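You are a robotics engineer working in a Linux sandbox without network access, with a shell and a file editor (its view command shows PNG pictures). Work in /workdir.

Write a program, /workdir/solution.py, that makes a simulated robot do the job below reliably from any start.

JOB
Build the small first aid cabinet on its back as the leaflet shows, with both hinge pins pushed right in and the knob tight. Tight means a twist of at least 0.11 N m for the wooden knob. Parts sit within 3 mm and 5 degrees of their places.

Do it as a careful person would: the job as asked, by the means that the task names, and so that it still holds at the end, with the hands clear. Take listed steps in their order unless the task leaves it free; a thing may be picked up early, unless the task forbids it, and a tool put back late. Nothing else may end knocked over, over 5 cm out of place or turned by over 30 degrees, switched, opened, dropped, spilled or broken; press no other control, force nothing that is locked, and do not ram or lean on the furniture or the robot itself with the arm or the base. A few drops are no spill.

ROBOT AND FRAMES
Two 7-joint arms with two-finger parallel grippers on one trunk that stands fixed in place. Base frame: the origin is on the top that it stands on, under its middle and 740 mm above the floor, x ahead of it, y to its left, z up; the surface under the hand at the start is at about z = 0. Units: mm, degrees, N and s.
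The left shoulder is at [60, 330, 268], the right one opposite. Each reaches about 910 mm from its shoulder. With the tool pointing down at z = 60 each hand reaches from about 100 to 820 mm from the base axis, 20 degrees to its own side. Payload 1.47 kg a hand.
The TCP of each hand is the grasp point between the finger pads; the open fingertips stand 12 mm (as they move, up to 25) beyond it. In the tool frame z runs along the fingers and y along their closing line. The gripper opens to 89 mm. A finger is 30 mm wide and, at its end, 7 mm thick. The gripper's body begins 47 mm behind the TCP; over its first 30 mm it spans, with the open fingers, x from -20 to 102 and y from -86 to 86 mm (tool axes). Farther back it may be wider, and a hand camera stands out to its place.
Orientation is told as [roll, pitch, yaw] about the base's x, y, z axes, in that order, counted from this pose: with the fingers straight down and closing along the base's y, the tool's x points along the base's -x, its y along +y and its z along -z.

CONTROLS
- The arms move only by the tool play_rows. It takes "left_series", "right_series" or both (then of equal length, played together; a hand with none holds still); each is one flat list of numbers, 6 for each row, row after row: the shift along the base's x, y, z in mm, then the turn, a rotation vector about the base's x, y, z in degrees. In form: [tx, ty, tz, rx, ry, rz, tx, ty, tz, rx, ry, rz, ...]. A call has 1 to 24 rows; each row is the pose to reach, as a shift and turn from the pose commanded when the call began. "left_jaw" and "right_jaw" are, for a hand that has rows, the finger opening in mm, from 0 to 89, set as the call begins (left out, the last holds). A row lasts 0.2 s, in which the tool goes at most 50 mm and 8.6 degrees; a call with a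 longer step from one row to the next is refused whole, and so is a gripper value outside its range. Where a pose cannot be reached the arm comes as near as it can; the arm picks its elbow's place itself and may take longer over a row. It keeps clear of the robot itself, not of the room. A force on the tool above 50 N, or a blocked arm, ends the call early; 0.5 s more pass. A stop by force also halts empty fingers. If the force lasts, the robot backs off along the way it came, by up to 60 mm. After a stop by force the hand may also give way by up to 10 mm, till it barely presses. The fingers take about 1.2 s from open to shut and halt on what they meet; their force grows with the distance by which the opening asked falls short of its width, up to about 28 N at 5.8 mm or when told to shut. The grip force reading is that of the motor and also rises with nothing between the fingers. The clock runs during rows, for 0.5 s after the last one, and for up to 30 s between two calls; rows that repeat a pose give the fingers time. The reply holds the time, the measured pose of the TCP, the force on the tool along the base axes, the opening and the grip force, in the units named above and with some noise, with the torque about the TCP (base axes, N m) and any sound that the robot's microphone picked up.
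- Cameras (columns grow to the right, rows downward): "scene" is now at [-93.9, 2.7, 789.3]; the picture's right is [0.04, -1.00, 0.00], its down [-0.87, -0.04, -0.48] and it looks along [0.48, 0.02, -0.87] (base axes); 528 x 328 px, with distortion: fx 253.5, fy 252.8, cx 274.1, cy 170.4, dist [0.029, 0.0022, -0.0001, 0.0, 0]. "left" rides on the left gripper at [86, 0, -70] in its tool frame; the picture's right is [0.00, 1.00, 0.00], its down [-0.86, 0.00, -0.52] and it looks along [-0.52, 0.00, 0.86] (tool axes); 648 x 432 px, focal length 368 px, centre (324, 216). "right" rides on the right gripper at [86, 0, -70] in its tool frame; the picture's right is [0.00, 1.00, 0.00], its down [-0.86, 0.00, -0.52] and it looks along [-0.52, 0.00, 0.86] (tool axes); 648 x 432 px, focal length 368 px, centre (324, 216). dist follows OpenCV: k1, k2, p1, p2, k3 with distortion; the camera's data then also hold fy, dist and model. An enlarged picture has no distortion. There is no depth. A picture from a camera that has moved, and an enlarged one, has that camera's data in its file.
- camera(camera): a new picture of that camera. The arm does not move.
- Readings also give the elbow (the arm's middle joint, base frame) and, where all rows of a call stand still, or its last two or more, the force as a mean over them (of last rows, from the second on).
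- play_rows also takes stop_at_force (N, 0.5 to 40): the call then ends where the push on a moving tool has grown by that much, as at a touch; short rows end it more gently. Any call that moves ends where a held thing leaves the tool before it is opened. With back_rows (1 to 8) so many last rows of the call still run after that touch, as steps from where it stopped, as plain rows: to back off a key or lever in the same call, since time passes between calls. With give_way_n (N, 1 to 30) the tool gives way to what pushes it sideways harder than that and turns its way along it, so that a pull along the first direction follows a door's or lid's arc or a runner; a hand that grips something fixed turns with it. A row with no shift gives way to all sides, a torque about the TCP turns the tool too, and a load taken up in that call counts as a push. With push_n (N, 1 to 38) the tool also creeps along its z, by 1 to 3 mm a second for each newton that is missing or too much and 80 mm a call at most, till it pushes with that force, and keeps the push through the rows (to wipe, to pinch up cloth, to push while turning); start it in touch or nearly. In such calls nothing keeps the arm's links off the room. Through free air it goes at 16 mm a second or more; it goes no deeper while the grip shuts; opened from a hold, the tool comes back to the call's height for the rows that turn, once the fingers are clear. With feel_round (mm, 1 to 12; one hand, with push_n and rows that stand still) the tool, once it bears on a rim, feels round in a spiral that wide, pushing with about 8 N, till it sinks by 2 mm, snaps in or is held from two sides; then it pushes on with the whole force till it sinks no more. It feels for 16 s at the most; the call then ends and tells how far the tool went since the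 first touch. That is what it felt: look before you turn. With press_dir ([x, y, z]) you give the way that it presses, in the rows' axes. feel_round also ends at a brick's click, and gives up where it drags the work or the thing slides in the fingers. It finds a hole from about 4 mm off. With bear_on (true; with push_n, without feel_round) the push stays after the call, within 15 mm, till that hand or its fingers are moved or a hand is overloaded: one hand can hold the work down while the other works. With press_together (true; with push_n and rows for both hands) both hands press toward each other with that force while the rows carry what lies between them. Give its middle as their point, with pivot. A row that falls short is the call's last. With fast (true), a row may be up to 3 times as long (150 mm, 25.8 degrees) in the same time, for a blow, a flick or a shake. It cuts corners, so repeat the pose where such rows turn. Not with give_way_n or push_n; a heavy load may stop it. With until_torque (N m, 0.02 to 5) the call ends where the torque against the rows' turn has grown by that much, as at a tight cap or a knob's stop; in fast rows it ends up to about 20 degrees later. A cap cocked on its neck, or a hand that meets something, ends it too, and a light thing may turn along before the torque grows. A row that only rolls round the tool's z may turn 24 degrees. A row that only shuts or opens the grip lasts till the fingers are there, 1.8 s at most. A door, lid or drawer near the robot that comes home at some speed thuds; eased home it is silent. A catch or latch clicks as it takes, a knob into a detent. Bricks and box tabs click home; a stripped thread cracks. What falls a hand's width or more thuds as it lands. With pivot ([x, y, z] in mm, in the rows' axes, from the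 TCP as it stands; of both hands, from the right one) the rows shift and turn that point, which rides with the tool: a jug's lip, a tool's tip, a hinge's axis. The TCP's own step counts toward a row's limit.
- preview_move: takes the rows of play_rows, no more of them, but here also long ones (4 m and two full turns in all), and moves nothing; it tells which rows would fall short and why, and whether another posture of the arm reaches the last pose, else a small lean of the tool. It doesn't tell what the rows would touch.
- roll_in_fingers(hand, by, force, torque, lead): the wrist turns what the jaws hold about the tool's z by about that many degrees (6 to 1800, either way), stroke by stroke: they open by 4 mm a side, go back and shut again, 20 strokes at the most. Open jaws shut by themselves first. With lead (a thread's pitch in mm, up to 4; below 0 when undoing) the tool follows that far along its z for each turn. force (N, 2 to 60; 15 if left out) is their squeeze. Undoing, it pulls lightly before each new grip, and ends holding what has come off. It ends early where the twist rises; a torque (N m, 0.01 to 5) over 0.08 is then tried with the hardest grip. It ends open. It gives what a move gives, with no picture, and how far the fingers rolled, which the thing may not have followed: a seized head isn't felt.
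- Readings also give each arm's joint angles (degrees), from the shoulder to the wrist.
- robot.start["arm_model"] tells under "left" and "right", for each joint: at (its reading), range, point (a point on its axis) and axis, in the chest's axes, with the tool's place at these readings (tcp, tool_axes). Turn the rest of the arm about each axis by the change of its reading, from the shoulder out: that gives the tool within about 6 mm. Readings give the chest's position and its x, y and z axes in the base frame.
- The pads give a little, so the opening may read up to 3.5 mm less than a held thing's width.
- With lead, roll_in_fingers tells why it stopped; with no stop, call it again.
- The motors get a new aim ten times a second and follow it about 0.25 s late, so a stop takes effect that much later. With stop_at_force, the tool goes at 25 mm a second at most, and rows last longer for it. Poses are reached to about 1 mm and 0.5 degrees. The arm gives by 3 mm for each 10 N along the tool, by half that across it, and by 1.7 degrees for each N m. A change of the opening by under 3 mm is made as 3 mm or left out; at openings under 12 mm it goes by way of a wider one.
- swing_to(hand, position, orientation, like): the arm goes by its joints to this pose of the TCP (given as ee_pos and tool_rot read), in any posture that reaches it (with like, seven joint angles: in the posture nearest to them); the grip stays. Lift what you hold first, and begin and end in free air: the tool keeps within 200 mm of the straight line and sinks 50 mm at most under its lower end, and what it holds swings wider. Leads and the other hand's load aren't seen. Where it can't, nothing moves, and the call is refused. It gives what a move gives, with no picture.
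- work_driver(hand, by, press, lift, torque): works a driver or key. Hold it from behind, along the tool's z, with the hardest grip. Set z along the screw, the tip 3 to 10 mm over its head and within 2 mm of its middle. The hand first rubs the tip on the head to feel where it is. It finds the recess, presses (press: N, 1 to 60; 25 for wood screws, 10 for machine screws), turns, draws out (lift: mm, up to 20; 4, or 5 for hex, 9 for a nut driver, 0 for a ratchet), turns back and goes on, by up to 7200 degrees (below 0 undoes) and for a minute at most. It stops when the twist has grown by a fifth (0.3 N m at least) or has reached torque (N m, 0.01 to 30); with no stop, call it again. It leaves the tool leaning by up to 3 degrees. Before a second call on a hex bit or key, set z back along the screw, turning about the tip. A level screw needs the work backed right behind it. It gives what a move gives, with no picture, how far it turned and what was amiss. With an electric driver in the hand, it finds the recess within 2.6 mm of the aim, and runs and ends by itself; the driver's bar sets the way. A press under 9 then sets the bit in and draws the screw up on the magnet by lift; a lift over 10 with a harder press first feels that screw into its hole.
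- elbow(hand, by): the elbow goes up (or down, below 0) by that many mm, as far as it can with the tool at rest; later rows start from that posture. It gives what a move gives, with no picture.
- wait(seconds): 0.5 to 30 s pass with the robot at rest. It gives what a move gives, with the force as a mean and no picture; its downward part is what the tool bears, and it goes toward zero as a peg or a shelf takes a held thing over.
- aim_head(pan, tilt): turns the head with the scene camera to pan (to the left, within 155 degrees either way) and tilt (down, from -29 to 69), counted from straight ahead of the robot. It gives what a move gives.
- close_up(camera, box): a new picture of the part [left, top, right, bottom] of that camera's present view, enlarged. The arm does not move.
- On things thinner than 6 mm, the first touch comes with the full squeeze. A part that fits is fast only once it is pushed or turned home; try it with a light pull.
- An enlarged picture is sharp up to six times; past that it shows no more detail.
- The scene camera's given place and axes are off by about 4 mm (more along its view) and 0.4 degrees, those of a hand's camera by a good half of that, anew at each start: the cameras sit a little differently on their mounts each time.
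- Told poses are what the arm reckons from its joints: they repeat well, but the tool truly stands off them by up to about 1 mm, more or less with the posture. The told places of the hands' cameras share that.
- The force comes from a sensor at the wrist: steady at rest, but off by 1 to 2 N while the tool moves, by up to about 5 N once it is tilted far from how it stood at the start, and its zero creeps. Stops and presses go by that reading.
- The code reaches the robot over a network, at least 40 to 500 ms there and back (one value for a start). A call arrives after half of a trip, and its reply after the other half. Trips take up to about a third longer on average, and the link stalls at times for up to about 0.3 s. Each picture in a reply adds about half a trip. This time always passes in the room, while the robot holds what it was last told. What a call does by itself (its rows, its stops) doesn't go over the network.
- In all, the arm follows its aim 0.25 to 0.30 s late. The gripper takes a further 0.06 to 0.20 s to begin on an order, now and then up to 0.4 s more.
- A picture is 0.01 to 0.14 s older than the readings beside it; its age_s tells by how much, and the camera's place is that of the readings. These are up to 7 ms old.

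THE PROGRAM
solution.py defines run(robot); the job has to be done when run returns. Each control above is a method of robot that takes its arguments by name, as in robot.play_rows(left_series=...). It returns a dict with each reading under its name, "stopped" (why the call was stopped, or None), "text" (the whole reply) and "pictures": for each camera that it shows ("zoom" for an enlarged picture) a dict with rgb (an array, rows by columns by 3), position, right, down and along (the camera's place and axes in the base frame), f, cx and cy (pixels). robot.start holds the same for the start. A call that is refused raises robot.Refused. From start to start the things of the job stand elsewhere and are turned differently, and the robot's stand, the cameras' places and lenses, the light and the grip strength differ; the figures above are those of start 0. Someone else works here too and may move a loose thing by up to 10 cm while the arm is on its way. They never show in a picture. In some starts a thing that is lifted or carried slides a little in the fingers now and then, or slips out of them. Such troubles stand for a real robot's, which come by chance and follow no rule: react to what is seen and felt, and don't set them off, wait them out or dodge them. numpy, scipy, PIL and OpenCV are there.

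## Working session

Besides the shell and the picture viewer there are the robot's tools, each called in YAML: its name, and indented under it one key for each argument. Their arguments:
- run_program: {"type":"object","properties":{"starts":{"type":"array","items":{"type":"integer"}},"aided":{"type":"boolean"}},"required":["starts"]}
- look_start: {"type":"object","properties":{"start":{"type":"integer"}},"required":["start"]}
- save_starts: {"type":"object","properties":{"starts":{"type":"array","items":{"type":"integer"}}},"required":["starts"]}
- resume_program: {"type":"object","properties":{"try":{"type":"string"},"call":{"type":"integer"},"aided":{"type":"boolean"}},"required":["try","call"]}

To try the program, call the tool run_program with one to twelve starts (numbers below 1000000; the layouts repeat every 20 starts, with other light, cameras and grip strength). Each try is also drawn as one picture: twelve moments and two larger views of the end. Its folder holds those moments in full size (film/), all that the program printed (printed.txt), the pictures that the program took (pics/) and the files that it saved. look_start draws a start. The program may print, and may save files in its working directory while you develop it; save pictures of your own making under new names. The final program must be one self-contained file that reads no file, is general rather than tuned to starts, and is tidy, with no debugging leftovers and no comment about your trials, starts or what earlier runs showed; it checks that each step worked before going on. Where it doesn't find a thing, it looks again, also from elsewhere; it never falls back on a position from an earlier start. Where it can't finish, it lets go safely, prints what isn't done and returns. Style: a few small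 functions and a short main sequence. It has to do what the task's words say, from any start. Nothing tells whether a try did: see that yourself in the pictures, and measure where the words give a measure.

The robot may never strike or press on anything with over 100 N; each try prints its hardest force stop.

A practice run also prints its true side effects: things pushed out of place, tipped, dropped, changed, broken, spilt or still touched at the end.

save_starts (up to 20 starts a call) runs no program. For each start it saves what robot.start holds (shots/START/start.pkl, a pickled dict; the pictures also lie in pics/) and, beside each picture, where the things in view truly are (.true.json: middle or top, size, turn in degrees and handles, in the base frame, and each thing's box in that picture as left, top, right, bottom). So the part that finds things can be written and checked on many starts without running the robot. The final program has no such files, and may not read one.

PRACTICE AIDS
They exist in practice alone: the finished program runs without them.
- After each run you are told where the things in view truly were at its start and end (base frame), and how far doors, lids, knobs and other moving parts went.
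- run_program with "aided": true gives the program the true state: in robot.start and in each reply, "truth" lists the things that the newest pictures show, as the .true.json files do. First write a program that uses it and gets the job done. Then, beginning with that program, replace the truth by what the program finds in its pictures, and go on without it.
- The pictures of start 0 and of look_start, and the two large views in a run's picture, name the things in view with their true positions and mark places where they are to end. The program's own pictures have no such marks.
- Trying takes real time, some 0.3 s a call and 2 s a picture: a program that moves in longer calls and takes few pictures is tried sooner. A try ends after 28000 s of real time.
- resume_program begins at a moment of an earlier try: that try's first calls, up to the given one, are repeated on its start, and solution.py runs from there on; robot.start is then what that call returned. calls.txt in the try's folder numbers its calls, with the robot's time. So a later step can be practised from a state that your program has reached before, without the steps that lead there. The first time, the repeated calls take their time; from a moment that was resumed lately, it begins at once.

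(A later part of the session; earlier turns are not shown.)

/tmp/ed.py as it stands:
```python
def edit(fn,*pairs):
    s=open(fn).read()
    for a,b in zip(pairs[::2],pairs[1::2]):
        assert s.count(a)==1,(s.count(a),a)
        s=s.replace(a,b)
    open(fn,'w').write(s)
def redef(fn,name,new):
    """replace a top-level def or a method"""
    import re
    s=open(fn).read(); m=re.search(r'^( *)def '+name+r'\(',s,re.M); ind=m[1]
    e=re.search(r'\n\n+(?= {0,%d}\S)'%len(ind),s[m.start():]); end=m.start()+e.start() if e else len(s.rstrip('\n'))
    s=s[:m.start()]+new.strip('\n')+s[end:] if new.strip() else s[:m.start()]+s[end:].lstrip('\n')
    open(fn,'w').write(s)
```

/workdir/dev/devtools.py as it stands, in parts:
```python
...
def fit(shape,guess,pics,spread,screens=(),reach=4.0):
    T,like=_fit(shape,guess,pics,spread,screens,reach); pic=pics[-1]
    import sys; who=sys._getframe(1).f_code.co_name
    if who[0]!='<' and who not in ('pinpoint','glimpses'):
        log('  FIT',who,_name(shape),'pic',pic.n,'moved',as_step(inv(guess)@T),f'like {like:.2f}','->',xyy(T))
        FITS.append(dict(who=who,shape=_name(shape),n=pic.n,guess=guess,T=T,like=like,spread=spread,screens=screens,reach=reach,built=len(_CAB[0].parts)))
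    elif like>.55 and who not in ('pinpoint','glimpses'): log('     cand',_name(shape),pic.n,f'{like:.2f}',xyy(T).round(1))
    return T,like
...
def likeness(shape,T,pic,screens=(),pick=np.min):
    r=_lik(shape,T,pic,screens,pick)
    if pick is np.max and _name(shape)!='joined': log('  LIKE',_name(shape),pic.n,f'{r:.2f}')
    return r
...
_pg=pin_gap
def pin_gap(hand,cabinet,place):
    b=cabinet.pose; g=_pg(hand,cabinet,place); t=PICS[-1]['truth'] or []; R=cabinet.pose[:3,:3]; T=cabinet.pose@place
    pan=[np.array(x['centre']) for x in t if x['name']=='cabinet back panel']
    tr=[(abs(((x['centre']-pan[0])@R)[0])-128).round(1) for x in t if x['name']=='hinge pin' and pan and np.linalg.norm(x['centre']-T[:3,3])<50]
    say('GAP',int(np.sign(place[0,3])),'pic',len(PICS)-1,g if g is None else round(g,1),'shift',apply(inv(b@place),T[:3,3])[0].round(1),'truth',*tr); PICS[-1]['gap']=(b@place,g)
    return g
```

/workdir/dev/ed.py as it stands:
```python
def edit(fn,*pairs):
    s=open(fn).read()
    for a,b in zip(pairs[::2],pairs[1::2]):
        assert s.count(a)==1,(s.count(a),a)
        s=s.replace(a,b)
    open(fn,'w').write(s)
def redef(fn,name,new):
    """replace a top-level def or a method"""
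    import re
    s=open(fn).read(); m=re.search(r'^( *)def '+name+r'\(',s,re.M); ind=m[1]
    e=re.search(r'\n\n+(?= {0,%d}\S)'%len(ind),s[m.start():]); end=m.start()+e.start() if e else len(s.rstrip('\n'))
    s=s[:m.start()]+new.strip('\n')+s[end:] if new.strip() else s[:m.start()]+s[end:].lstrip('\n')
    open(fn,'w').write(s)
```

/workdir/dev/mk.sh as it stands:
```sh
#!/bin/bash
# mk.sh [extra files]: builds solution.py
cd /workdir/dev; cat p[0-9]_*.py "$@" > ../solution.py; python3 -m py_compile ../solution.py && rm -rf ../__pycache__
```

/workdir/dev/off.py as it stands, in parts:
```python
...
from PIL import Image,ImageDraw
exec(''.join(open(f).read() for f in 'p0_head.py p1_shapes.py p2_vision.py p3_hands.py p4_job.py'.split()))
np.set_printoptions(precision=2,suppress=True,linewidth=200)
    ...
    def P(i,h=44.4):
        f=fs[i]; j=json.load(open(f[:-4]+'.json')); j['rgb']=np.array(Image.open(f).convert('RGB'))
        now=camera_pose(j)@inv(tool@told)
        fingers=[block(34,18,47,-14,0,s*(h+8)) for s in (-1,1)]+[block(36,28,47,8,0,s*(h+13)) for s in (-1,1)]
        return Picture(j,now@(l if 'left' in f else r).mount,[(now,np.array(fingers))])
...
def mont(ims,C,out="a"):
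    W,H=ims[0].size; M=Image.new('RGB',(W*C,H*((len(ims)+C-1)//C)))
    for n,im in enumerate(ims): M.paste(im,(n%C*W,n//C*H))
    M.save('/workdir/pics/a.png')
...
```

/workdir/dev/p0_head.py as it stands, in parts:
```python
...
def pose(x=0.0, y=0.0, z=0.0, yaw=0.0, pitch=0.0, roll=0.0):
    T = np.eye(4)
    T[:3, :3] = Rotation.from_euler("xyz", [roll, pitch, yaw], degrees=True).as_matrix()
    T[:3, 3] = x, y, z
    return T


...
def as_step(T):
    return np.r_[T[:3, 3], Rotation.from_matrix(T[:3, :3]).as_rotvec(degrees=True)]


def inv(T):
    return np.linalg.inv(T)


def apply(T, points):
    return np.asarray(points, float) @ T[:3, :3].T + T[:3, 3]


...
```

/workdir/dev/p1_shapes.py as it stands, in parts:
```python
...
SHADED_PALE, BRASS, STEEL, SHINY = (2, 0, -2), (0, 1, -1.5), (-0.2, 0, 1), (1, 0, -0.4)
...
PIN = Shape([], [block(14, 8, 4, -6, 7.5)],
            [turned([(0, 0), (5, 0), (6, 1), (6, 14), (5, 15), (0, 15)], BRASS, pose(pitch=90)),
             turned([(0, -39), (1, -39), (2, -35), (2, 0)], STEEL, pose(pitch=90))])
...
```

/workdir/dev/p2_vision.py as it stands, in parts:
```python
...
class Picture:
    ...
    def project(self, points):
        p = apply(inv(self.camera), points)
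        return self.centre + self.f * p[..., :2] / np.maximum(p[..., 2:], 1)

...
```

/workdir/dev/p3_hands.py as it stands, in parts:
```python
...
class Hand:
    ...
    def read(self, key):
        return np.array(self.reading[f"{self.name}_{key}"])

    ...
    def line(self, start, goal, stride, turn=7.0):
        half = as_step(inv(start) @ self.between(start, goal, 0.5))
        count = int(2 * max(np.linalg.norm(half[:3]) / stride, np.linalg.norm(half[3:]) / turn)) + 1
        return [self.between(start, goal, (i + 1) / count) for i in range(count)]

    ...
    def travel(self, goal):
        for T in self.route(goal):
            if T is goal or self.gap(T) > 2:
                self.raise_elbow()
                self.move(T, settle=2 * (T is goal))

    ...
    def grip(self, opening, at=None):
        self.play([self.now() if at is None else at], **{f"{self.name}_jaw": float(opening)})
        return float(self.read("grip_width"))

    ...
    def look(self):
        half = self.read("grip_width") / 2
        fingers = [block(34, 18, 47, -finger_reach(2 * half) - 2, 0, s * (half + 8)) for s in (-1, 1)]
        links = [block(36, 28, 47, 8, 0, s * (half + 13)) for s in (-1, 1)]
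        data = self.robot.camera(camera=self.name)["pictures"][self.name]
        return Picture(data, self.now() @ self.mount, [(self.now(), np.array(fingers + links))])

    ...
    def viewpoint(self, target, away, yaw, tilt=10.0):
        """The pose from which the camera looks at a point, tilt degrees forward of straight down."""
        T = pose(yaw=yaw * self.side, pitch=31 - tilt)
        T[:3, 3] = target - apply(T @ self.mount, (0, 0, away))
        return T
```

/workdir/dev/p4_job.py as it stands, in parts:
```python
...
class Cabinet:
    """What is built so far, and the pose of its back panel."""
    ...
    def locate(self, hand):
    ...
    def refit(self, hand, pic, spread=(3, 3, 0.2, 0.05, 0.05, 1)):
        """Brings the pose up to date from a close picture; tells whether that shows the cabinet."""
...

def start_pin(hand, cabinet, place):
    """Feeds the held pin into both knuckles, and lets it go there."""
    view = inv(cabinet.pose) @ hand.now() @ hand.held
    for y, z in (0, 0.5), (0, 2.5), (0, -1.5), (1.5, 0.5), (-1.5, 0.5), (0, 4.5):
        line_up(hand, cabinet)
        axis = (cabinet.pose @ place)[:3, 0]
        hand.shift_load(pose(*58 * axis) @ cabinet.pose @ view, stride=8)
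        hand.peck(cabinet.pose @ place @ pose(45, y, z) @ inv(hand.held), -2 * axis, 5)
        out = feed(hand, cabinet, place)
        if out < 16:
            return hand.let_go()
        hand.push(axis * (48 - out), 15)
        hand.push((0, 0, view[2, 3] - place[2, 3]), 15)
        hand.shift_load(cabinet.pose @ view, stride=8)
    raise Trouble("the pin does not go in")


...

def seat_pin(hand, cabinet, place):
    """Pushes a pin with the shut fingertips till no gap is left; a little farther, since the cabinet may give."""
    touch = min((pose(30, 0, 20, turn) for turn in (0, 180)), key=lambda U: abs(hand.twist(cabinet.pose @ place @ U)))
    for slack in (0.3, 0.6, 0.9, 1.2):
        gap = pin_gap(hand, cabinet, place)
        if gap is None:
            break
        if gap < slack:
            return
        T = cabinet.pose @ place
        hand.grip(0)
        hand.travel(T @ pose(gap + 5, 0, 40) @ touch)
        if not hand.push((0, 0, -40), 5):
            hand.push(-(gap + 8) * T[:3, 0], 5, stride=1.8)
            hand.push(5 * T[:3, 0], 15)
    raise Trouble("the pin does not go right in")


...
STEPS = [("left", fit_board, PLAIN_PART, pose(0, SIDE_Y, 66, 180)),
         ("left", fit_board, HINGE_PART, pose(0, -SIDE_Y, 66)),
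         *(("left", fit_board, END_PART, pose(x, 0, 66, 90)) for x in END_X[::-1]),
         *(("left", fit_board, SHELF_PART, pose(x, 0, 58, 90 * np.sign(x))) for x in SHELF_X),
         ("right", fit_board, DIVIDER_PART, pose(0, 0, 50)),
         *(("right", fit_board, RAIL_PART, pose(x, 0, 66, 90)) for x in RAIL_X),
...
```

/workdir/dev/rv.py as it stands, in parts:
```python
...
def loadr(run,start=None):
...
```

View /workdir/pics/b.png

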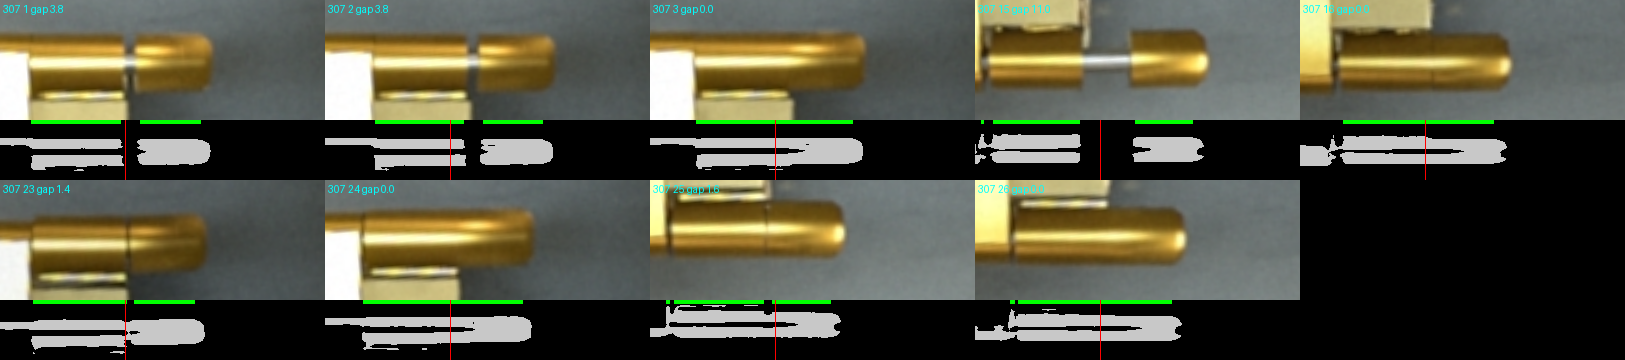

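View /workdir/pics/a.png

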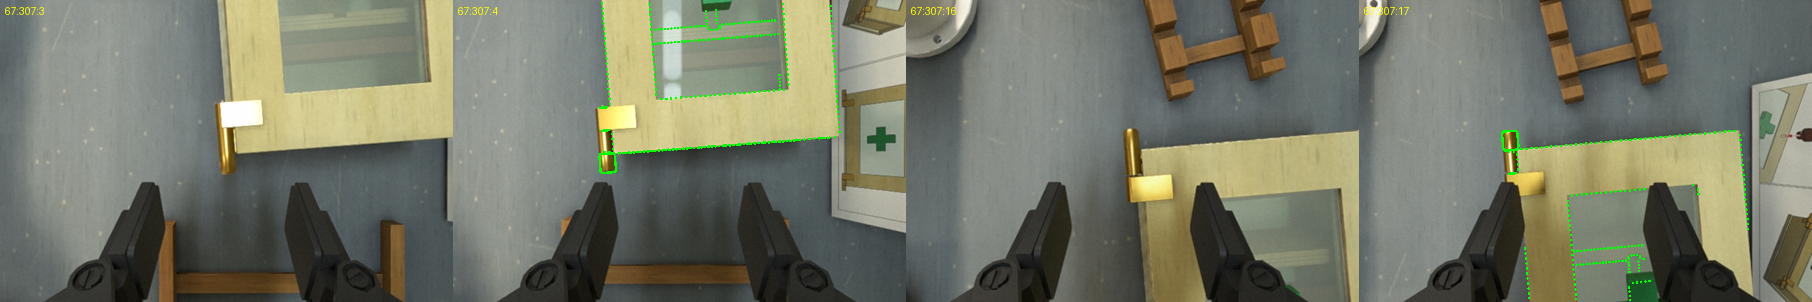

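```bash
cd /workdir/dev; cat > /tmp/e.py <<'E'
from ed import *
src=open('p4_job.py').read()
a=src.index('def pin_gap('); b=src.index('def seat_pin(')
new='''def gap_in_brass(pic, T):
    """The length of the first break in the brass along a hinge, going outward from its knuckle."""
    y, x = np.mgrid[-5:5:0.5, -8:45:0.1]
    colours = pic.colours(pic.project(apply(T, np.dstack([x, y, 0 * x]))))
    brass = np.percentile(colours @ BRASS / (colours.mean(-1) + 40), 75, axis=0)
    end, again, *_ = *x[0, np.flatnonzero(np.diff(brass > brass[:40].mean() - 0.35))], 45, 45
    return 0 if end > 7.5 else again - end


def pin_gap(hand, cabinet, place):
    """How far a pin's head stands off its knuckle, seen from straight above; None if no pin is in."""
    hand.grip(60)
    hand.travel(hand.viewpoint((cabinet.pose @ place)[:3, 3], 190, 90, tilt=0))
    pic, screens = hand.look(), cabinet.screens()
    cabinet.refit(hand, pic)
    gap = gap_in_brass(pic, cabinet.pose @ place)
    T, _ = fit(PIN, cabinet.pose @ place @ pose(gap), [pic], (1.5, 1.5, 1, 0.05, 0.3, 0.5), screens, reach=3)
    return gap if likeness(PIN, T, pic, screens, np.max) > 0.65 else None


'''
open('p4_job.py','w').write(src[:a]+new+src[b:])
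edit('p4_job.py','''        start_pin(hand, cabinet, place)
    seat_pin''','''        start_pin(hand, cabinet, place)
        cabinet.locate(hand)
    seat_pin''')
edit('devtools.py',"PICS[-1]['gap']=(b@place,g)","PICS[-1]['gap']=(T,g)")
E
PYTHONPATH=/tmp python3 /tmp/e.py
cat > gp.py <<'E'
from rv import *
ims=[]
for a in sys.argv[1:]:
    r,s=a.split(':'); P,D=loadr(int(r),s)
    for n,d in enumerate(D['pics']):
        if 'gap' not in d: continue
        T,g0=d['gap']; p=P[n]; y,x=np.mgrid[-10:10:0.2,-20:45:0.2]
        place=pose(140,-97,72) if T[1,0]<0 else pose(-140,-97,72,180)
        c=Cabinet(); c.parts+=[(s_[2].shape,s_[3]) for s_ in STEPS[:11]]; c.pose=T@inv(place)
        class H: part=None
        if int(r)==67: c.refit(H,p)
        T=c.pose@place; g=gap_in_brass(p,T); scr=c.screens()
        U,_=fit(PIN,T@pose(g),[p],(1.5,1.5,1,.05,.3,.5),scr,reach=3); l=likeness(PIN,U,p,scr,np.max)
        col=p.colours(p.project(apply(T,np.dstack([x,y,0*x])))); b=np.percentile((col@BRASS/(col.mean(-1)+40))[25:75],75,axis=0)
        im=Image.fromarray(np.vstack([col,0*col[:70]]).clip(0,255).astype(np.uint8)); dr=ImageDraw.Draw(im)
        th=b[60:80].mean()-.35
        dr.line([(i,135-40*v) for i,v in enumerate(b)],fill='white'); dr.line([(0,135-40*th),(325,135-40*th)],fill='green'); dr.line([(100,100),(100,170)],fill='red')
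        dr.text((3,3),f'{s} {n} gap {g:.1f} like {l:.2f} {as_step(inv(T@pose(g))@U)[:2].round(1)}',fill='cyan'); ims.append(im)
mont(ims,int(os.environ.get('C',5)))
E
python3 gp.py 67:307
```

```text
(no output)
```

View /workdir/pics/a.png

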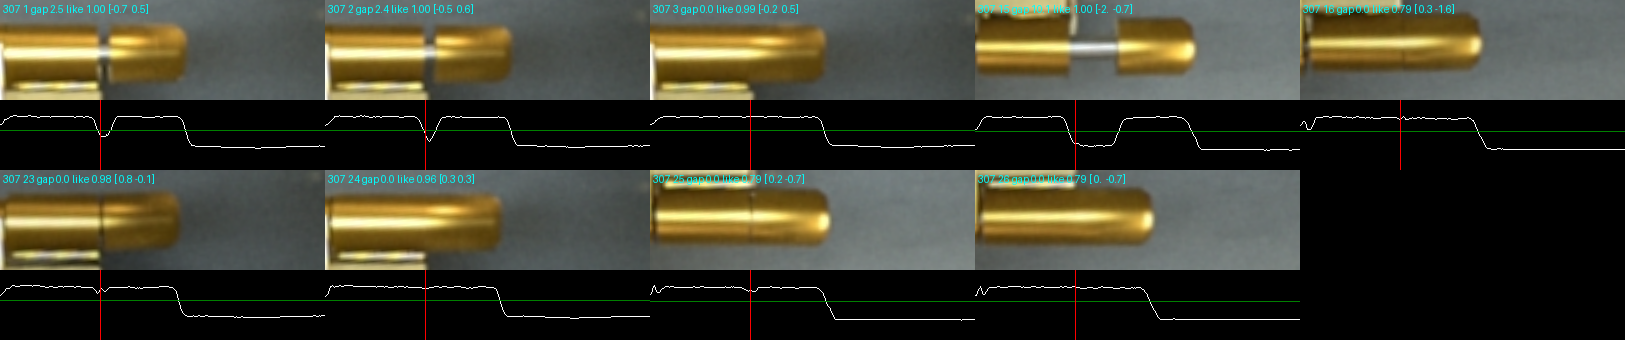

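```bash
cd /workdir/dev; cat > /tmp/e.py <<'E'
from ed import *
edit('p4_job.py','brass[:40].mean() - 0.35','brass[:40].mean() - 0.18')
edit('p4_job.py','for slack in (0.3, 0.6, 0.9, 1.2):','for slack in (0.5, 1, 1.5, 2):')
edit('gp.py','mean()-.35','mean()-.18')
E
PYTHONPATH=/tmp python3 /tmp/e.py; ./mk.sh devtools.py
```

```text
(no output)
```

run_program:
  starts: [146,111,160,165,173,174,178,179]
  aided: true

```text
start 146: the program ran to its end; ended at 1631 s after 878 calls; force stops 0; side effects: none; picture: runs/068_start146/film.png
truly, at the start (base frame, mm): cabinet back panel middle [399.0, 51.0, 6.0], turned -81.0 degrees; hinge side middle [398.0, 303.0, 47.0], turned -180.0 degrees; plain side middle [398.0, 252.0, 41.0], turned -180.0 degrees; end board middle [397.0, 472.0, 46.0], turned -90.0 degrees; grooved shelf middle [397.0, 384.0, 42.0], turned -90.0 degrees; end board middle [397.0, 428.0, 46.0], turned -90.0 degrees; grooved shelf middle [397.0, 340.0, 42.0], turned -90.0 degrees; divider middle [355.0, -398.0, 30.0], turned 13.0 degrees; guard rail middle [177.0, 169.0, 6.0], turned 11.0 degrees; guard rail middle [186.0, -141.0, 6.0], turned -4.0 degrees; guard rail middle [222.0, -31.0, 6.0], turned 1.0 degrees; glazed cabinet door middle [374.0, -243.0, 30.0], turned -178.0 degrees; hinge pin middle [218.0, -429.0, 13.0], turned -77.0 degrees; hinge pin middle [262.0, -419.0, 13.0], turned -77.0 degrees; wooden knob middle [486.0, -386.0, 15.0], turned -99.0 degrees; board stand middle [397.0, 362.0, 15.0], turned -90.0 degrees
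truly, at the end (base frame, mm): cabinet back panel middle [398.0, 53.0, 6.0], turned -81.0 degrees; hinge side middle [309.0, 39.0, 46.0], turned -81.0 degrees; plain side middle [480.0, 66.0, 40.0], turned 99.0 degrees; end board middle [418.0, -72.0, 45.0], turned -81.0 degrees; grooved shelf middle [405.0, 11.0, 41.0], turned 99.0 degrees; end board middle [379.0, 177.0, 45.0], turned -81.0 degrees; grooved shelf middle [392.0, 94.0, 41.0], turned -81.0 degrees; divider middle [398.0, 53.0, 37.0], turned 99.0 degrees; guard rail middle [395.0, 69.0, 72.0], turned 99.0 degrees; guard rail middle [383.0, 151.0, 72.0], turned -81.0 degrees; guard rail middle [408.0, -14.0, 72.0], turned -81.0 degrees; glazed cabinet door middle [392.0, 51.0, 90.0], turned -81.0 degrees; wooden knob middle [469.0, 62.0, 105.0], turned -174.0 degrees; red knob middle [305.0, 565.0, 16.0], turned -90.0 degrees; pin block middle [301.0, -410.0, 8.0], turned -77.0 degrees; short glazing bead middle [415.0, 560.0, 9.0], turned -90.0 degrees
1064 DOOR [1.  0.8] 0.2 truth [1.  0.8] like [0.98, 0.98]
1170 GAP 1 pic 119 8.4 shift 0.3 truth 6.9
1189 GAP 1 pic 120 0 shift -1.4 truth -1.0
1311 GAP -1 pic 133 12.9 shift -0.1 truth 11.1
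1335 GAP -1 pic 134 0 shift -1.0 truth -0.4
1609 DOOR [1.  0.3] -0.2 truth [1.  0.8] like [0.98, 0.96]
1614 GAP 1 pic 141 0 shift 0.8 truth 0.6
1621 GAP -1 pic 142 0 shift -0.1 truth 0.1
end 1629.5 143 pics

start 111: the program ran to its end; ended at 1969 s after 940 calls; force stops 0; side effects: none; picture: runs/068_start111/film.png
truly, at the start (base frame, mm): cabinet back panel middle [386.0, -49.0, 6.0], turned -95.0 degrees; hinge side middle [337.0, 201.0, 47.0], turned -167.0 degrees; plain side middle [348.0, 152.0, 41.0], turned -167.0 degrees; end board middle [300.0, 367.0, 46.0], turned -77.0 degrees; grooved shelf middle [319.0, 281.0, 42.0], turned -77.0 degrees; end board middle [310.0, 324.0, 46.0], turned -77.0 degrees; grooved shelf middle [329.0, 238.0, 42.0], turned -77.0 degrees; divider middle [241.0, -483.0, 30.0], turned 12.0 degrees; guard rail middle [191.0, 9.0, 6.0], turned 19.0 degrees; guard rail middle [162.0, -207.0, 6.0], turned -18.0 degrees; guard rail middle [250.0, -52.0, 6.0], turned 1.0 degrees; glazed cabinet door middle [366.0, -327.0, 30.0], turned 178.0 degrees; wooden knob middle [365.0, -497.0, 15.0], turned -84.0 degrees; door rest middle [366.0, -334.0, 9.0], turned -2.0 degrees; leaflet middle [629.0, -80.0, 133.0], turned -90.0 degrees; board stand middle [324.0, 259.0, 15.0], turned -77.0 degrees
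truly, at the end (base frame, mm): cabinet back panel middle [385.0, -49.0, 6.0], turned -95.0 degrees; hinge side middle [296.0, -42.0, 46.0], turned -95.0 degrees; plain side middle [468.0, -56.0, 40.0], turned 85.0 degrees; end board middle [376.0, -175.0, 45.0], turned -95.0 degrees; grooved shelf middle [382.0, -91.0, 41.0], turned 85.0 degrees; end board middle [396.0, 77.0, 45.0], turned -95.0 degrees; grooved shelf middle [389.0, -7.0, 41.0], turned -94.0 degrees; divider middle [385.0, -49.0, 37.0], turned 85.0 degrees; guard rail middle [387.0, -33.0, 72.0], turned 86.0 degrees; guard rail middle [394.0, 50.0, 72.0], turned -94.0 degrees; guard rail middle [381.0, -117.0, 72.0], turned -95.0 degrees; glazed cabinet door middle [379.0, -49.0, 90.0], turned -95.0 degrees; wooden knob middle [456.0, -56.0, 105.0], turned 9.0 degrees; red knob middle [305.0, 465.0, 16.0], turned -90.0 degrees; long glazing bead middle [380.0, 550.0, 9.0], turned 0.0 degrees; first aid sign middle [230.0, 540.0, 6.0], turned 180.0 degrees
1034 TROUBLE no hand can bring the rail from where it lies
1117 TROUBLE no hand can bring the rail from where it lies
1325 DOOR [ 1.3 -0.1] 0.0 truth [1.5 1.1] like [0.98, 0.99]
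1447 GAP 1 pic 127 9.6 shift -1.5 truth 8.0
1470 GAP 1 pic 128 0 shift -0.1 truth 0.3
1604 GAP -1 pic 142 6.0 shift 2.2 truth 4.2
1626 GAP -1 pic 143 0 shift -1.1 truth -0.7
1908 DOOR [ 1.2 -1.1] -0.1 truth [1.6 0.1] like [0.92, 0.99]
1930 TROUBLE the door sits askew
1947 DOOR [ 0.6 -0.1] -0.2 truth [0.5 1. ] like [0.96, 0.99]
1952 GAP 1 pic 153 0 shift -0.7 truth 1.4
1960 GAP -1 pic 154 0 shift 0.4 truth -0.4
end 1968.7 155 pics

start 160: the program ran to its end; ended at 2063 s after 1057 calls; force stops 0; side effects: none; picture: runs/068_start160/film.png
truly, at the start (base frame, mm): cabinet back panel middle [387.0, 39.0, 6.0], turned -91.0 degrees; hinge side middle [363.0, 278.0, 47.0], turned -169.0 degrees; plain side middle [372.0, 228.0, 41.0], turned -169.0 degrees; end board middle [331.0, 444.0, 46.0], turned -79.0 degrees; grooved shelf middle [348.0, 358.0, 42.0], turned -79.0 degrees; end board middle [339.0, 401.0, 46.0], turned -79.0 degrees; grooved shelf middle [356.0, 314.0, 42.0], turned -79.0 degrees; divider middle [341.0, -396.0, 30.0], turned 6.0 degrees; guard rail middle [178.0, 117.0, 6.0], turned -2.0 degrees; guard rail middle [135.0, -24.0, 6.0], turned -3.0 degrees; guard rail middle [265.0, 73.0, 6.0], turned -1.0 degrees; glazed cabinet door middle [360.0, -238.0, 30.0], turned 180.0 degrees; hinge pin middle [202.0, -409.0, 13.0], turned -84.0 degrees; hinge pin middle [247.0, -405.0, 13.0], turned -84.0 degrees; wooden knob middle [587.0, -291.0, 15.0], turned -122.0 degrees; leaflet middle [629.0, 20.0, 133.0], turned -90.0 degrees
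truly, at the end (base frame, mm): cabinet back panel middle [387.0, 38.0, 6.0], turned -91.0 degrees; hinge side middle [297.0, 40.0, 46.0], turned -91.0 degrees; plain side middle [471.0, 37.0, 40.0], turned 89.0 degrees; end board middle [385.0, -88.0, 45.0], turned -91.0 degrees; grooved shelf middle [387.0, -4.0, 41.0], turned 89.0 degrees; end board middle [390.0, 164.0, 45.0], turned -91.0 degrees; grooved shelf middle [389.0, 80.0, 41.0], turned -91.0 degrees; divider middle [388.0, 38.0, 37.0], turned 89.0 degrees; guard rail middle [388.0, 54.0, 72.0], turned 89.0 degrees; guard rail middle [389.0, 138.0, 72.0], turned -91.0 degrees; guard rail middle [386.0, -30.0, 72.0], turned 89.0 degrees; glazed cabinet door middle [381.0, 38.0, 90.0], turned -91.0 degrees; wooden knob middle [459.0, 37.0, 105.0], turned -31.0 degrees; red knob middle [305.0, 565.0, 16.0], turned -90.0 degrees; pin block middle [287.0, -401.0, 8.0], turned -84.0 degrees; short glazing bead middle [415.0, 560.0, 9.0], turned -90.0 degrees
952 TROUBLE no hand can bring the rail from where it lies
1164 DOOR [0.9 1.1] 0.2 truth [1.1 2. ] like [0.98, 0.97]
1198 TROUBLE the hinge pin slipped out of the fingers
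1228 GAP 1 pic 112 None shift -0.0 truth
1262 TROUBLE the fingers missed the hinge pin
1292 GAP 1 pic 117 None shift -0.3 truth
1392 GAP 1 pic 130 4.6 shift 0.0 truth 3.3
1412 GAP 1 pic 131 0 shift -1.1 truth -1.3
1450 TROUBLE the fingers missed the hinge pin
1481 GAP -1 pic 137 None shift -0.2 truth
1516 TROUBLE the hinge pin slipped out of the fingers
1549 GAP -1 pic 142 None shift -0.2 truth
1579 TROUBLE the fingers missed the hinge pin
1610 GAP -1 pic 146 None shift 0.2 truth
1732 GAP -1 pic 158 22.5 shift -0.5 truth 21.0
1757 GAP -1 pic 159 11.6 shift 0.1 truth 10.0
1784 GAP -1 pic 160 0 shift -0.4 truth -0.9
2041 DOOR [-0.   0.3] 0.1 truth [0.1 1. ] like [0.97, 0.99]
2046 GAP 1 pic 167 0 shift -0.2 truth 0.8
2054 GAP -1 pic 168 0 shift -0.1 truth 0.5
end 2063.3 169 pics

start 165: the program ran to its end; ended at 1829 s after 847 calls; force stops 0; side effects: none; picture: runs/068_start165/film.png
truly, at the start (base frame, mm): cabinet back panel middle [384.0, -8.0, 6.0], turned -90.0 degrees; hinge side middle [356.0, 246.0, 47.0], turned 179.0 degrees; plain side middle [355.0, 195.0, 41.0], turned 179.0 degrees; end board middle [360.0, 415.0, 46.0], turned -91.0 degrees; grooved shelf middle [358.0, 327.0, 42.0], turned -91.0 degrees; end board middle [359.0, 371.0, 46.0], turned -91.0 degrees; grooved shelf middle [357.0, 283.0, 42.0], turned -91.0 degrees; divider middle [360.0, -489.0, 30.0], turned -13.0 degrees; guard rail middle [150.0, -1.0, 6.0], turned 7.0 degrees; guard rail middle [200.0, -125.0, 6.0], turned 0.0 degrees; guard rail middle [244.0, -39.0, 6.0], turned 7.0 degrees; glazed cabinet door middle [362.0, -273.0, 30.0], turned -180.0 degrees; hinge pin middle [267.0, -468.0, 13.0], turned -103.0 degrees; wooden knob middle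 [503.0, -420.0, 15.0], turned -102.0 degrees; board stand middle [357.0, 305.0, 15.0], turned -91.0 degrees; door rest middle [362.0, -279.0, 9.0], turned 0.0 degrees
truly, at the end (base frame, mm): cabinet back panel middle [384.0, -7.0, 6.0], turned -90.0 degrees; hinge side middle [294.0, -7.0, 46.0], turned -90.0 degrees; plain side middle [467.0, -6.0, 40.0], turned 90.0 degrees; end board middle [385.0, -133.0, 45.0], turned -90.0 degrees; grooved shelf middle [385.0, -49.0, 41.0], turned 90.0 degrees; end board middle [384.0, 119.0, 45.0], turned -90.0 degrees; grooved shelf middle [384.0, 36.0, 41.0], turned -89.0 degrees; divider middle [384.0, -7.0, 37.0], turned 90.0 degrees; guard rail middle [383.0, 93.0, 72.0], turned 91.0 degrees; guard rail middle [384.0, 10.0, 72.0], turned -89.0 degrees; guard rail middle [384.0, -74.0, 72.0], turned -90.0 degrees; glazed cabinet door middle [377.0, -7.0, 90.0], turned -89.0 degrees; wooden knob middle [455.0, -7.0, 105.0], turned -5.0 degrees; red knob middle [305.0, 515.0, 16.0], turned -90.0 degrees; pin block middle [305.0, -476.0, 8.0], turned -103.0 degrees; short glazing bead middle [415.0, 510.0, 9.0], turned -90.0 degrees
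1019 TROUBLE no hand can bring the rail from where it lies
1230 DOOR [0.1 0.9] 0.5 truth [0.9 1. ] like [0.98, 0.99]
1338 GAP 1 pic 121 4.1 shift 0.3 truth 3.0
1360 GAP 1 pic 122 0 shift -0.8 truth -0.6
1503 GAP -1 pic 136 6.2 shift 0.1 truth 6.0
1524 GAP -1 pic 137 0 shift -0.7 truth 0.2
1806 DOOR [ 0.2 -0.7] 0.2 truth [-0.1  0. ] like [0.98, 0.99]
1811 GAP 1 pic 144 0 shift -0.1 truth -1.1
1819 GAP -1 pic 145 0 shift -0.2 truth 1.2
end 1828.9 146 pics

start 173: the program ran to its end; ended at 2141 s after 1115 calls; force stops 0; side effects: none; picture: runs/068_start173/film.png
truly, at the start (base frame, mm): cabinet back panel middle [405.0, -68.0, 6.0], turned -97.0 degrees; hinge side middle [303.0, 206.0, 47.0], turned 164.0 degrees; plain side middle [289.0, 158.0, 41.0], turned 164.0 degrees; end board middle [351.0, 369.0, 46.0], turned -106.0 degrees; grooved shelf middle [326.0, 284.0, 42.0], turned -106.0 degrees; end board middle [339.0, 327.0, 46.0], turned -106.0 degrees; grooved shelf middle [314.0, 242.0, 42.0], turned -106.0 degrees; divider middle [347.0, -571.0, 30.0], turned -35.0 degrees; guard rail middle [130.0, -51.0, 6.0], turned -18.0 degrees; guard rail middle [196.0, -195.0, 6.0], turned -2.0 degrees; guard rail middle [223.0, 0.0, 6.0], turned -13.0 degrees; glazed cabinet door middle [374.0, -338.0, 30.0], turned 179.0 degrees; hinge pin middle [269.0, -517.0, 13.0], turned -125.0 degrees; wooden knob middle [546.0, -500.0, 15.0], turned -105.0 degrees; door rest middle [374.0, -344.0, 9.0], turned -1.0 degrees; board stand middle [320.0, 263.0, 15.0], turned -106.0 degrees
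truly, at the end (base frame, mm): cabinet back panel middle [405.0, -67.0, 6.0], turned -97.0 degrees; hinge side middle [315.0, -56.0, 46.0], turned -97.0 degrees; plain side middle [490.0, -78.0, 40.0], turned 83.0 degrees; end board middle [390.0, -193.0, 45.0], turned -97.0 degrees; grooved shelf middle [400.0, -109.0, 41.0], turned 83.0 degrees; end board middle [421.0, 57.0, 45.0], turned -97.0 degrees; grooved shelf middle [411.0, -26.0, 41.0], turned -97.0 degrees; divider middle [405.0, -67.0, 37.0], turned 83.0 degrees; guard rail middle [420.0, 31.0, 72.0], turned -97.0 degrees; guard rail middle [409.0, -52.0, 72.0], turned -97.0 degrees; guard rail middle [398.0, -135.0, 72.0], turned 83.0 degrees; glazed cabinet door middle [429.0, -71.0, 90.0], turned -97.0 degrees; hinge pin middle [232.0, -492.0, 13.0], turned -125.0 degrees; hinge pin middle [269.0, -517.0, 13.0], turned -125.0 degrees; wooden knob middle [546.0, -500.0, 15.0], turned -105.0 degrees; red knob middle [305.0, 465.0, 16.0], turned -90.0 degrees
1061 TROUBLE the door slipped out of the fingers
1174 TROUBLE the cabinet is not to be seen
1295 TROUBLE the cabinet is not to be seen
1409 TROUBLE the cabinet is not to be seen
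1530 TROUBLE the cabinet is not to be seen
1648 TROUBLE the cabinet is not to be seen
1764 TROUBLE the cabinet is not to be seen
1889 TROUBLE the cabinet is not to be seen
2005 TROUBLE the cabinet is not to be seen
2126 TROUBLE the cabinet is not to be seen
2126 TROUBLE the cabinet is not to be seen
Stopped: the cabinet is not to be seen. Not done: door, hinge pin, hinge pin, knob.
end 2139.6 206 pics

start 174: the program ran to its end; ended at 1665 s after 914 calls; force stops 0; side effects: none; picture: runs/068_start174/film.png
truly, at the start (base frame, mm): cabinet back panel middle [367.0, 15.0, 6.0], turned -89.0 degrees; hinge side middle [379.0, 295.0, 47.0], turned 173.0 degrees; plain side middle [373.0, 245.0, 41.0], turned 173.0 degrees; end board middle [398.0, 463.0, 46.0], turned -97.0 degrees; grooved shelf middle [388.0, 376.0, 42.0], turned -97.0 degrees; end board middle [393.0, 419.0, 46.0], turned -97.0 degrees; grooved shelf middle [383.0, 332.0, 42.0], turned -97.0 degrees; divider middle [313.0, -399.0, 30.0], turned 4.0 degrees; guard rail middle [179.0, 126.0, 6.0], turned 13.0 degrees; guard rail middle [158.0, -70.0, 6.0], turned 16.0 degrees; guard rail middle [230.0, 29.0, 6.0], turned -4.0 degrees; glazed cabinet door middle [360.0, -238.0, 30.0], turned 180.0 degrees; hinge pin middle [218.0, -406.0, 13.0], turned -86.0 degrees; wooden knob middle [539.0, -319.0, 15.0], turned -88.0 degrees; door rest middle [360.0, -245.0, 9.0], turned 0.0 degrees; leaflet middle [630.0, 2.0, 133.0], turned -89.0 degrees
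truly, at the end (base frame, mm): cabinet back panel middle [367.0, 15.0, 6.0], turned -89.0 degrees; hinge side middle [277.0, 14.0, 46.0], turned -89.0 degrees; plain side middle [450.0, 16.0, 40.0], turned 91.0 degrees; grooved shelf middle [367.0, -27.0, 41.0], turned 91.0 degrees; end board middle [366.0, 141.0, 45.0], turned -89.0 degrees; grooved shelf middle [367.0, 57.0, 41.0], turned -89.0 degrees; divider middle [367.0, 15.0, 37.0], turned 90.0 degrees; guard rail middle [366.0, 31.0, 72.0], turned 91.0 degrees; guard rail middle [365.0, 115.0, 72.0], turned -89.0 degrees; guard rail middle [368.0, -53.0, 72.0], turned -89.0 degrees; glazed cabinet door middle [360.0, 15.0, 90.0], turned -89.0 degrees; wooden knob middle [438.0, 16.0, 105.0], turned 12.0 degrees; red knob middle [305.0, 565.0, 16.0], turned -90.0 degrees; pin block middle [257.0, -403.0, 8.0], turned -86.0 degrees; short glazing bead middle [415.0, 560.0, 9.0], turned -90.0 degrees; short glazing bead middle [415.0, 605.0, 9.0], turned -90.0 degrees
867 TROUBLE no hand can bring the rail from where it lies
939 TROUBLE the rail is not where it was seen
1120 DOOR [0.9 0. ] 0.2 truth [ 0.9 -0. ] like [0.98, 0.99]
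1221 GAP 1 pic 126 9.9 shift 0.1 truth 9.0
1240 GAP 1 pic 127 0 shift -0.4 truth -0.7
1362 GAP -1 pic 141 11.0 shift -0.3 truth 9.7
1380 GAP -1 pic 142 0 shift -0.1 truth -0.9
1646 DOOR [ 0.3 -0.1] 0.4 truth [-0.1  0. ] like [0.95, 0.99]
1650 GAP 1 pic 149 0 shift 0.9 truth -0.7
1656 GAP -1 pic 150 0.4 shift -0.0 truth 0.7
end 1664.1 151 pics

start 178: the program ran to its end; ended at 1714 s after 914 calls; force stops 0; side effects: none; picture: runs/068_start178/film.png
truly, at the start (base frame, mm): cabinet back panel middle [379.0, 19.0, 6.0], turned -94.0 degrees; hinge side middle [380.0, 281.0, 47.0], turned 163.0 degrees; plain side middle [364.0, 233.0, 41.0], turned 163.0 degrees; end board middle [430.0, 442.0, 46.0], turned -107.0 degrees; grooved shelf middle [404.0, 359.0, 42.0], turned -107.0 degrees; end board middle [417.0, 400.0, 46.0], turned -107.0 degrees; grooved shelf middle [391.0, 317.0, 42.0], turned -107.0 degrees; divider middle [321.0, -445.0, 30.0], turned -21.0 degrees; guard rail middle [162.0, 142.0, 6.0], turned 19.0 degrees; guard rail middle [170.0, -32.0, 6.0], turned 21.0 degrees; guard rail middle [245.0, 36.0, 6.0], turned 0.0 degrees; glazed cabinet door middle [360.0, -238.0, 30.0], turned 180.0 degrees; wooden knob middle [503.0, -407.0, 15.0], turned -52.0 degrees; leaflet middle [619.0, -20.0, 133.0], turned -90.0 degrees; door rest middle [360.0, -245.0, 9.0], turned 0.0 degrees; board stand middle [397.0, 338.0, 15.0], turned -107.0 degrees
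truly, at the end (base frame, mm): cabinet back panel middle [378.0, 20.0, 6.0], turned -94.0 degrees; hinge side middle [289.0, 26.0, 46.0], turned -94.0 degrees; plain side middle [462.0, 15.0, 40.0], turned 86.0 degrees; end board middle [370.0, -106.0, 45.0], turned -94.0 degrees; grooved shelf middle [376.0, -22.0, 41.0], turned 86.0 degrees; end board middle [387.0, 146.0, 45.0], turned -94.0 degrees; grooved shelf middle [382.0, 62.0, 41.0], turned -94.0 degrees; divider middle [379.0, 21.0, 37.0], turned 86.0 degrees; guard rail middle [386.0, 120.0, 72.0], turned 86.0 degrees; guard rail middle [380.0, 36.0, 72.0], turned -94.0 degrees; guard rail middle [374.0, -48.0, 72.0], turned 86.0 degrees; glazed cabinet door middle [371.0, 20.0, 90.0], turned -94.0 degrees; hinge pin middle [273.0, -102.0, 84.0], turned -93.0 degrees; wooden knob middle [448.0, 15.0, 105.0], turned -138.0 degrees; red knob middle [305.0, 565.0, 16.0], turned -90.0 degrees; pin block middle [269.0, -426.0, 8.0], turned -111.0 degrees
733 TROUBLE the fingers missed the rail
973 TROUBLE no hand can bring the rail from where it lies
1178 DOOR [0.4 0.3] 0.3 truth [0.5 0. ] like [0.98, 0.99]
1273 GAP 1 pic 127 5.8 shift -0.3 truth 4.3
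1293 GAP 1 pic 128 0 shift -1.4 truth -0.3
1420 GAP -1 pic 142 4.4 shift 0.2 truth 3.5
1439 GAP -1 pic 143 0 shift -0.9 truth -0.5
1693 DOOR [ 0.4 -0.5] 0.2 truth [0.5 0. ] like [0.96, 0.99]
1699 GAP 1 pic 150 0 shift 0.2 truth 1.0
1706 GAP -1 pic 151 0 shift -0.1 truth -0.4
end 1714.2 152 pics

start 179: the program ran to its end; ended at 1650 s after 854 calls; force stops 0; side effects: none; picture: runs/068_start179/film.png
truly, at the start (base frame, mm): cabinet back panel middle [316.0, -19.0, 6.0], turned -90.0 degrees; hinge side middle [258.0, 239.0, 47.0], turned -172.0 degrees; plain side middle [265.0, 188.0, 41.0], turned -172.0 degrees; end board middle [234.0, 406.0, 46.0], turned -82.0 degrees; grooved shelf middle [246.0, 319.0, 42.0], turned -82.0 degrees; end board middle [240.0, 363.0, 46.0], turned -82.0 degrees; grooved shelf middle [253.0, 275.0, 42.0], turned -82.0 degrees; divider middle [320.0, -449.0, 30.0], turned -5.0 degrees; guard rail middle [99.0, 63.0, 6.0], turned 5.0 degrees; guard rail middle [126.0, -178.0, 6.0], turned 3.0 degrees; guard rail middle [170.0, -52.0, 6.0], turned 9.0 degrees; glazed cabinet door middle [313.0, -276.0, 30.0], turned 179.0 degrees; hinge pin middle [225.0, -440.0, 13.0], turned -95.0 degrees; wooden knob middle [497.0, -360.0, 15.0], turned -109.0 degrees; leaflet middle [579.0, -30.0, 133.0], turned -90.0 degrees; door rest middle [312.0, -283.0, 9.0], turned -1.0 degrees
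truly, at the end (base frame, mm): cabinet back panel middle [315.0, -18.0, 6.0], turned -90.0 degrees; hinge side middle [225.0, -19.0, 46.0], turned -89.0 degrees; plain side middle [398.0, -17.0, 40.0], turned 90.0 degrees; end board middle [316.0, -144.0, 45.0], turned -90.0 degrees; grooved shelf middle [315.0, -60.0, 41.0], turned 90.0 degrees; end board middle [314.0, 108.0, 45.0], turned -90.0 degrees; grooved shelf middle [315.0, 24.0, 41.0], turned -90.0 degrees; divider middle [315.0, -18.0, 37.0], turned 90.0 degrees; guard rail middle [314.0, 82.0, 72.0], turned 90.0 degrees; guard rail middle [315.0, -2.0, 72.0], turned -90.0 degrees; guard rail middle [316.0, -86.0, 72.0], turned -90.0 degrees; glazed cabinet door middle [308.0, -18.0, 90.0], turned -90.0 degrees; hinge pin middle [217.0, 110.0, 84.0], turned 92.0 degrees; hinge pin middle [219.0, -147.0, 84.0], turned -89.0 degrees; wooden knob middle [386.0, -18.0, 105.0], turned 168.0 degrees; red knob middle [255.0, 515.0, 16.0], turned -90.0 degrees
1079 DOOR [ 0.3 -0.5] 0.5 truth [ 1. -0.] like [0.98, 0.99]
1171 GAP 1 pic 119 3.2 shift -0.0 truth 2.3
1189 GAP 1 pic 120 0 shift -0.2 truth -0.4
1317 GAP -1 pic 134 3.9 shift -0.8 truth 3.0
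1337 GAP -1 pic 135 0 shift -1.0 truth 0.1
1596 DOOR [ 0.4 -1.6] 0.3 truth [-0. -1.] like [0.98, 0.95]
1615 TROUBLE the door sits askew
1629 DOOR [ 0.4 -0.4] 0.1 truth [-0.  0.] like [0.98, 0.98]
1633 GAP 1 pic 144 0 shift 0.5 truth 0.6
1640 GAP -1 pic 145 0 shift -0.2 truth 0.6
end 1649.5 146 pics
```

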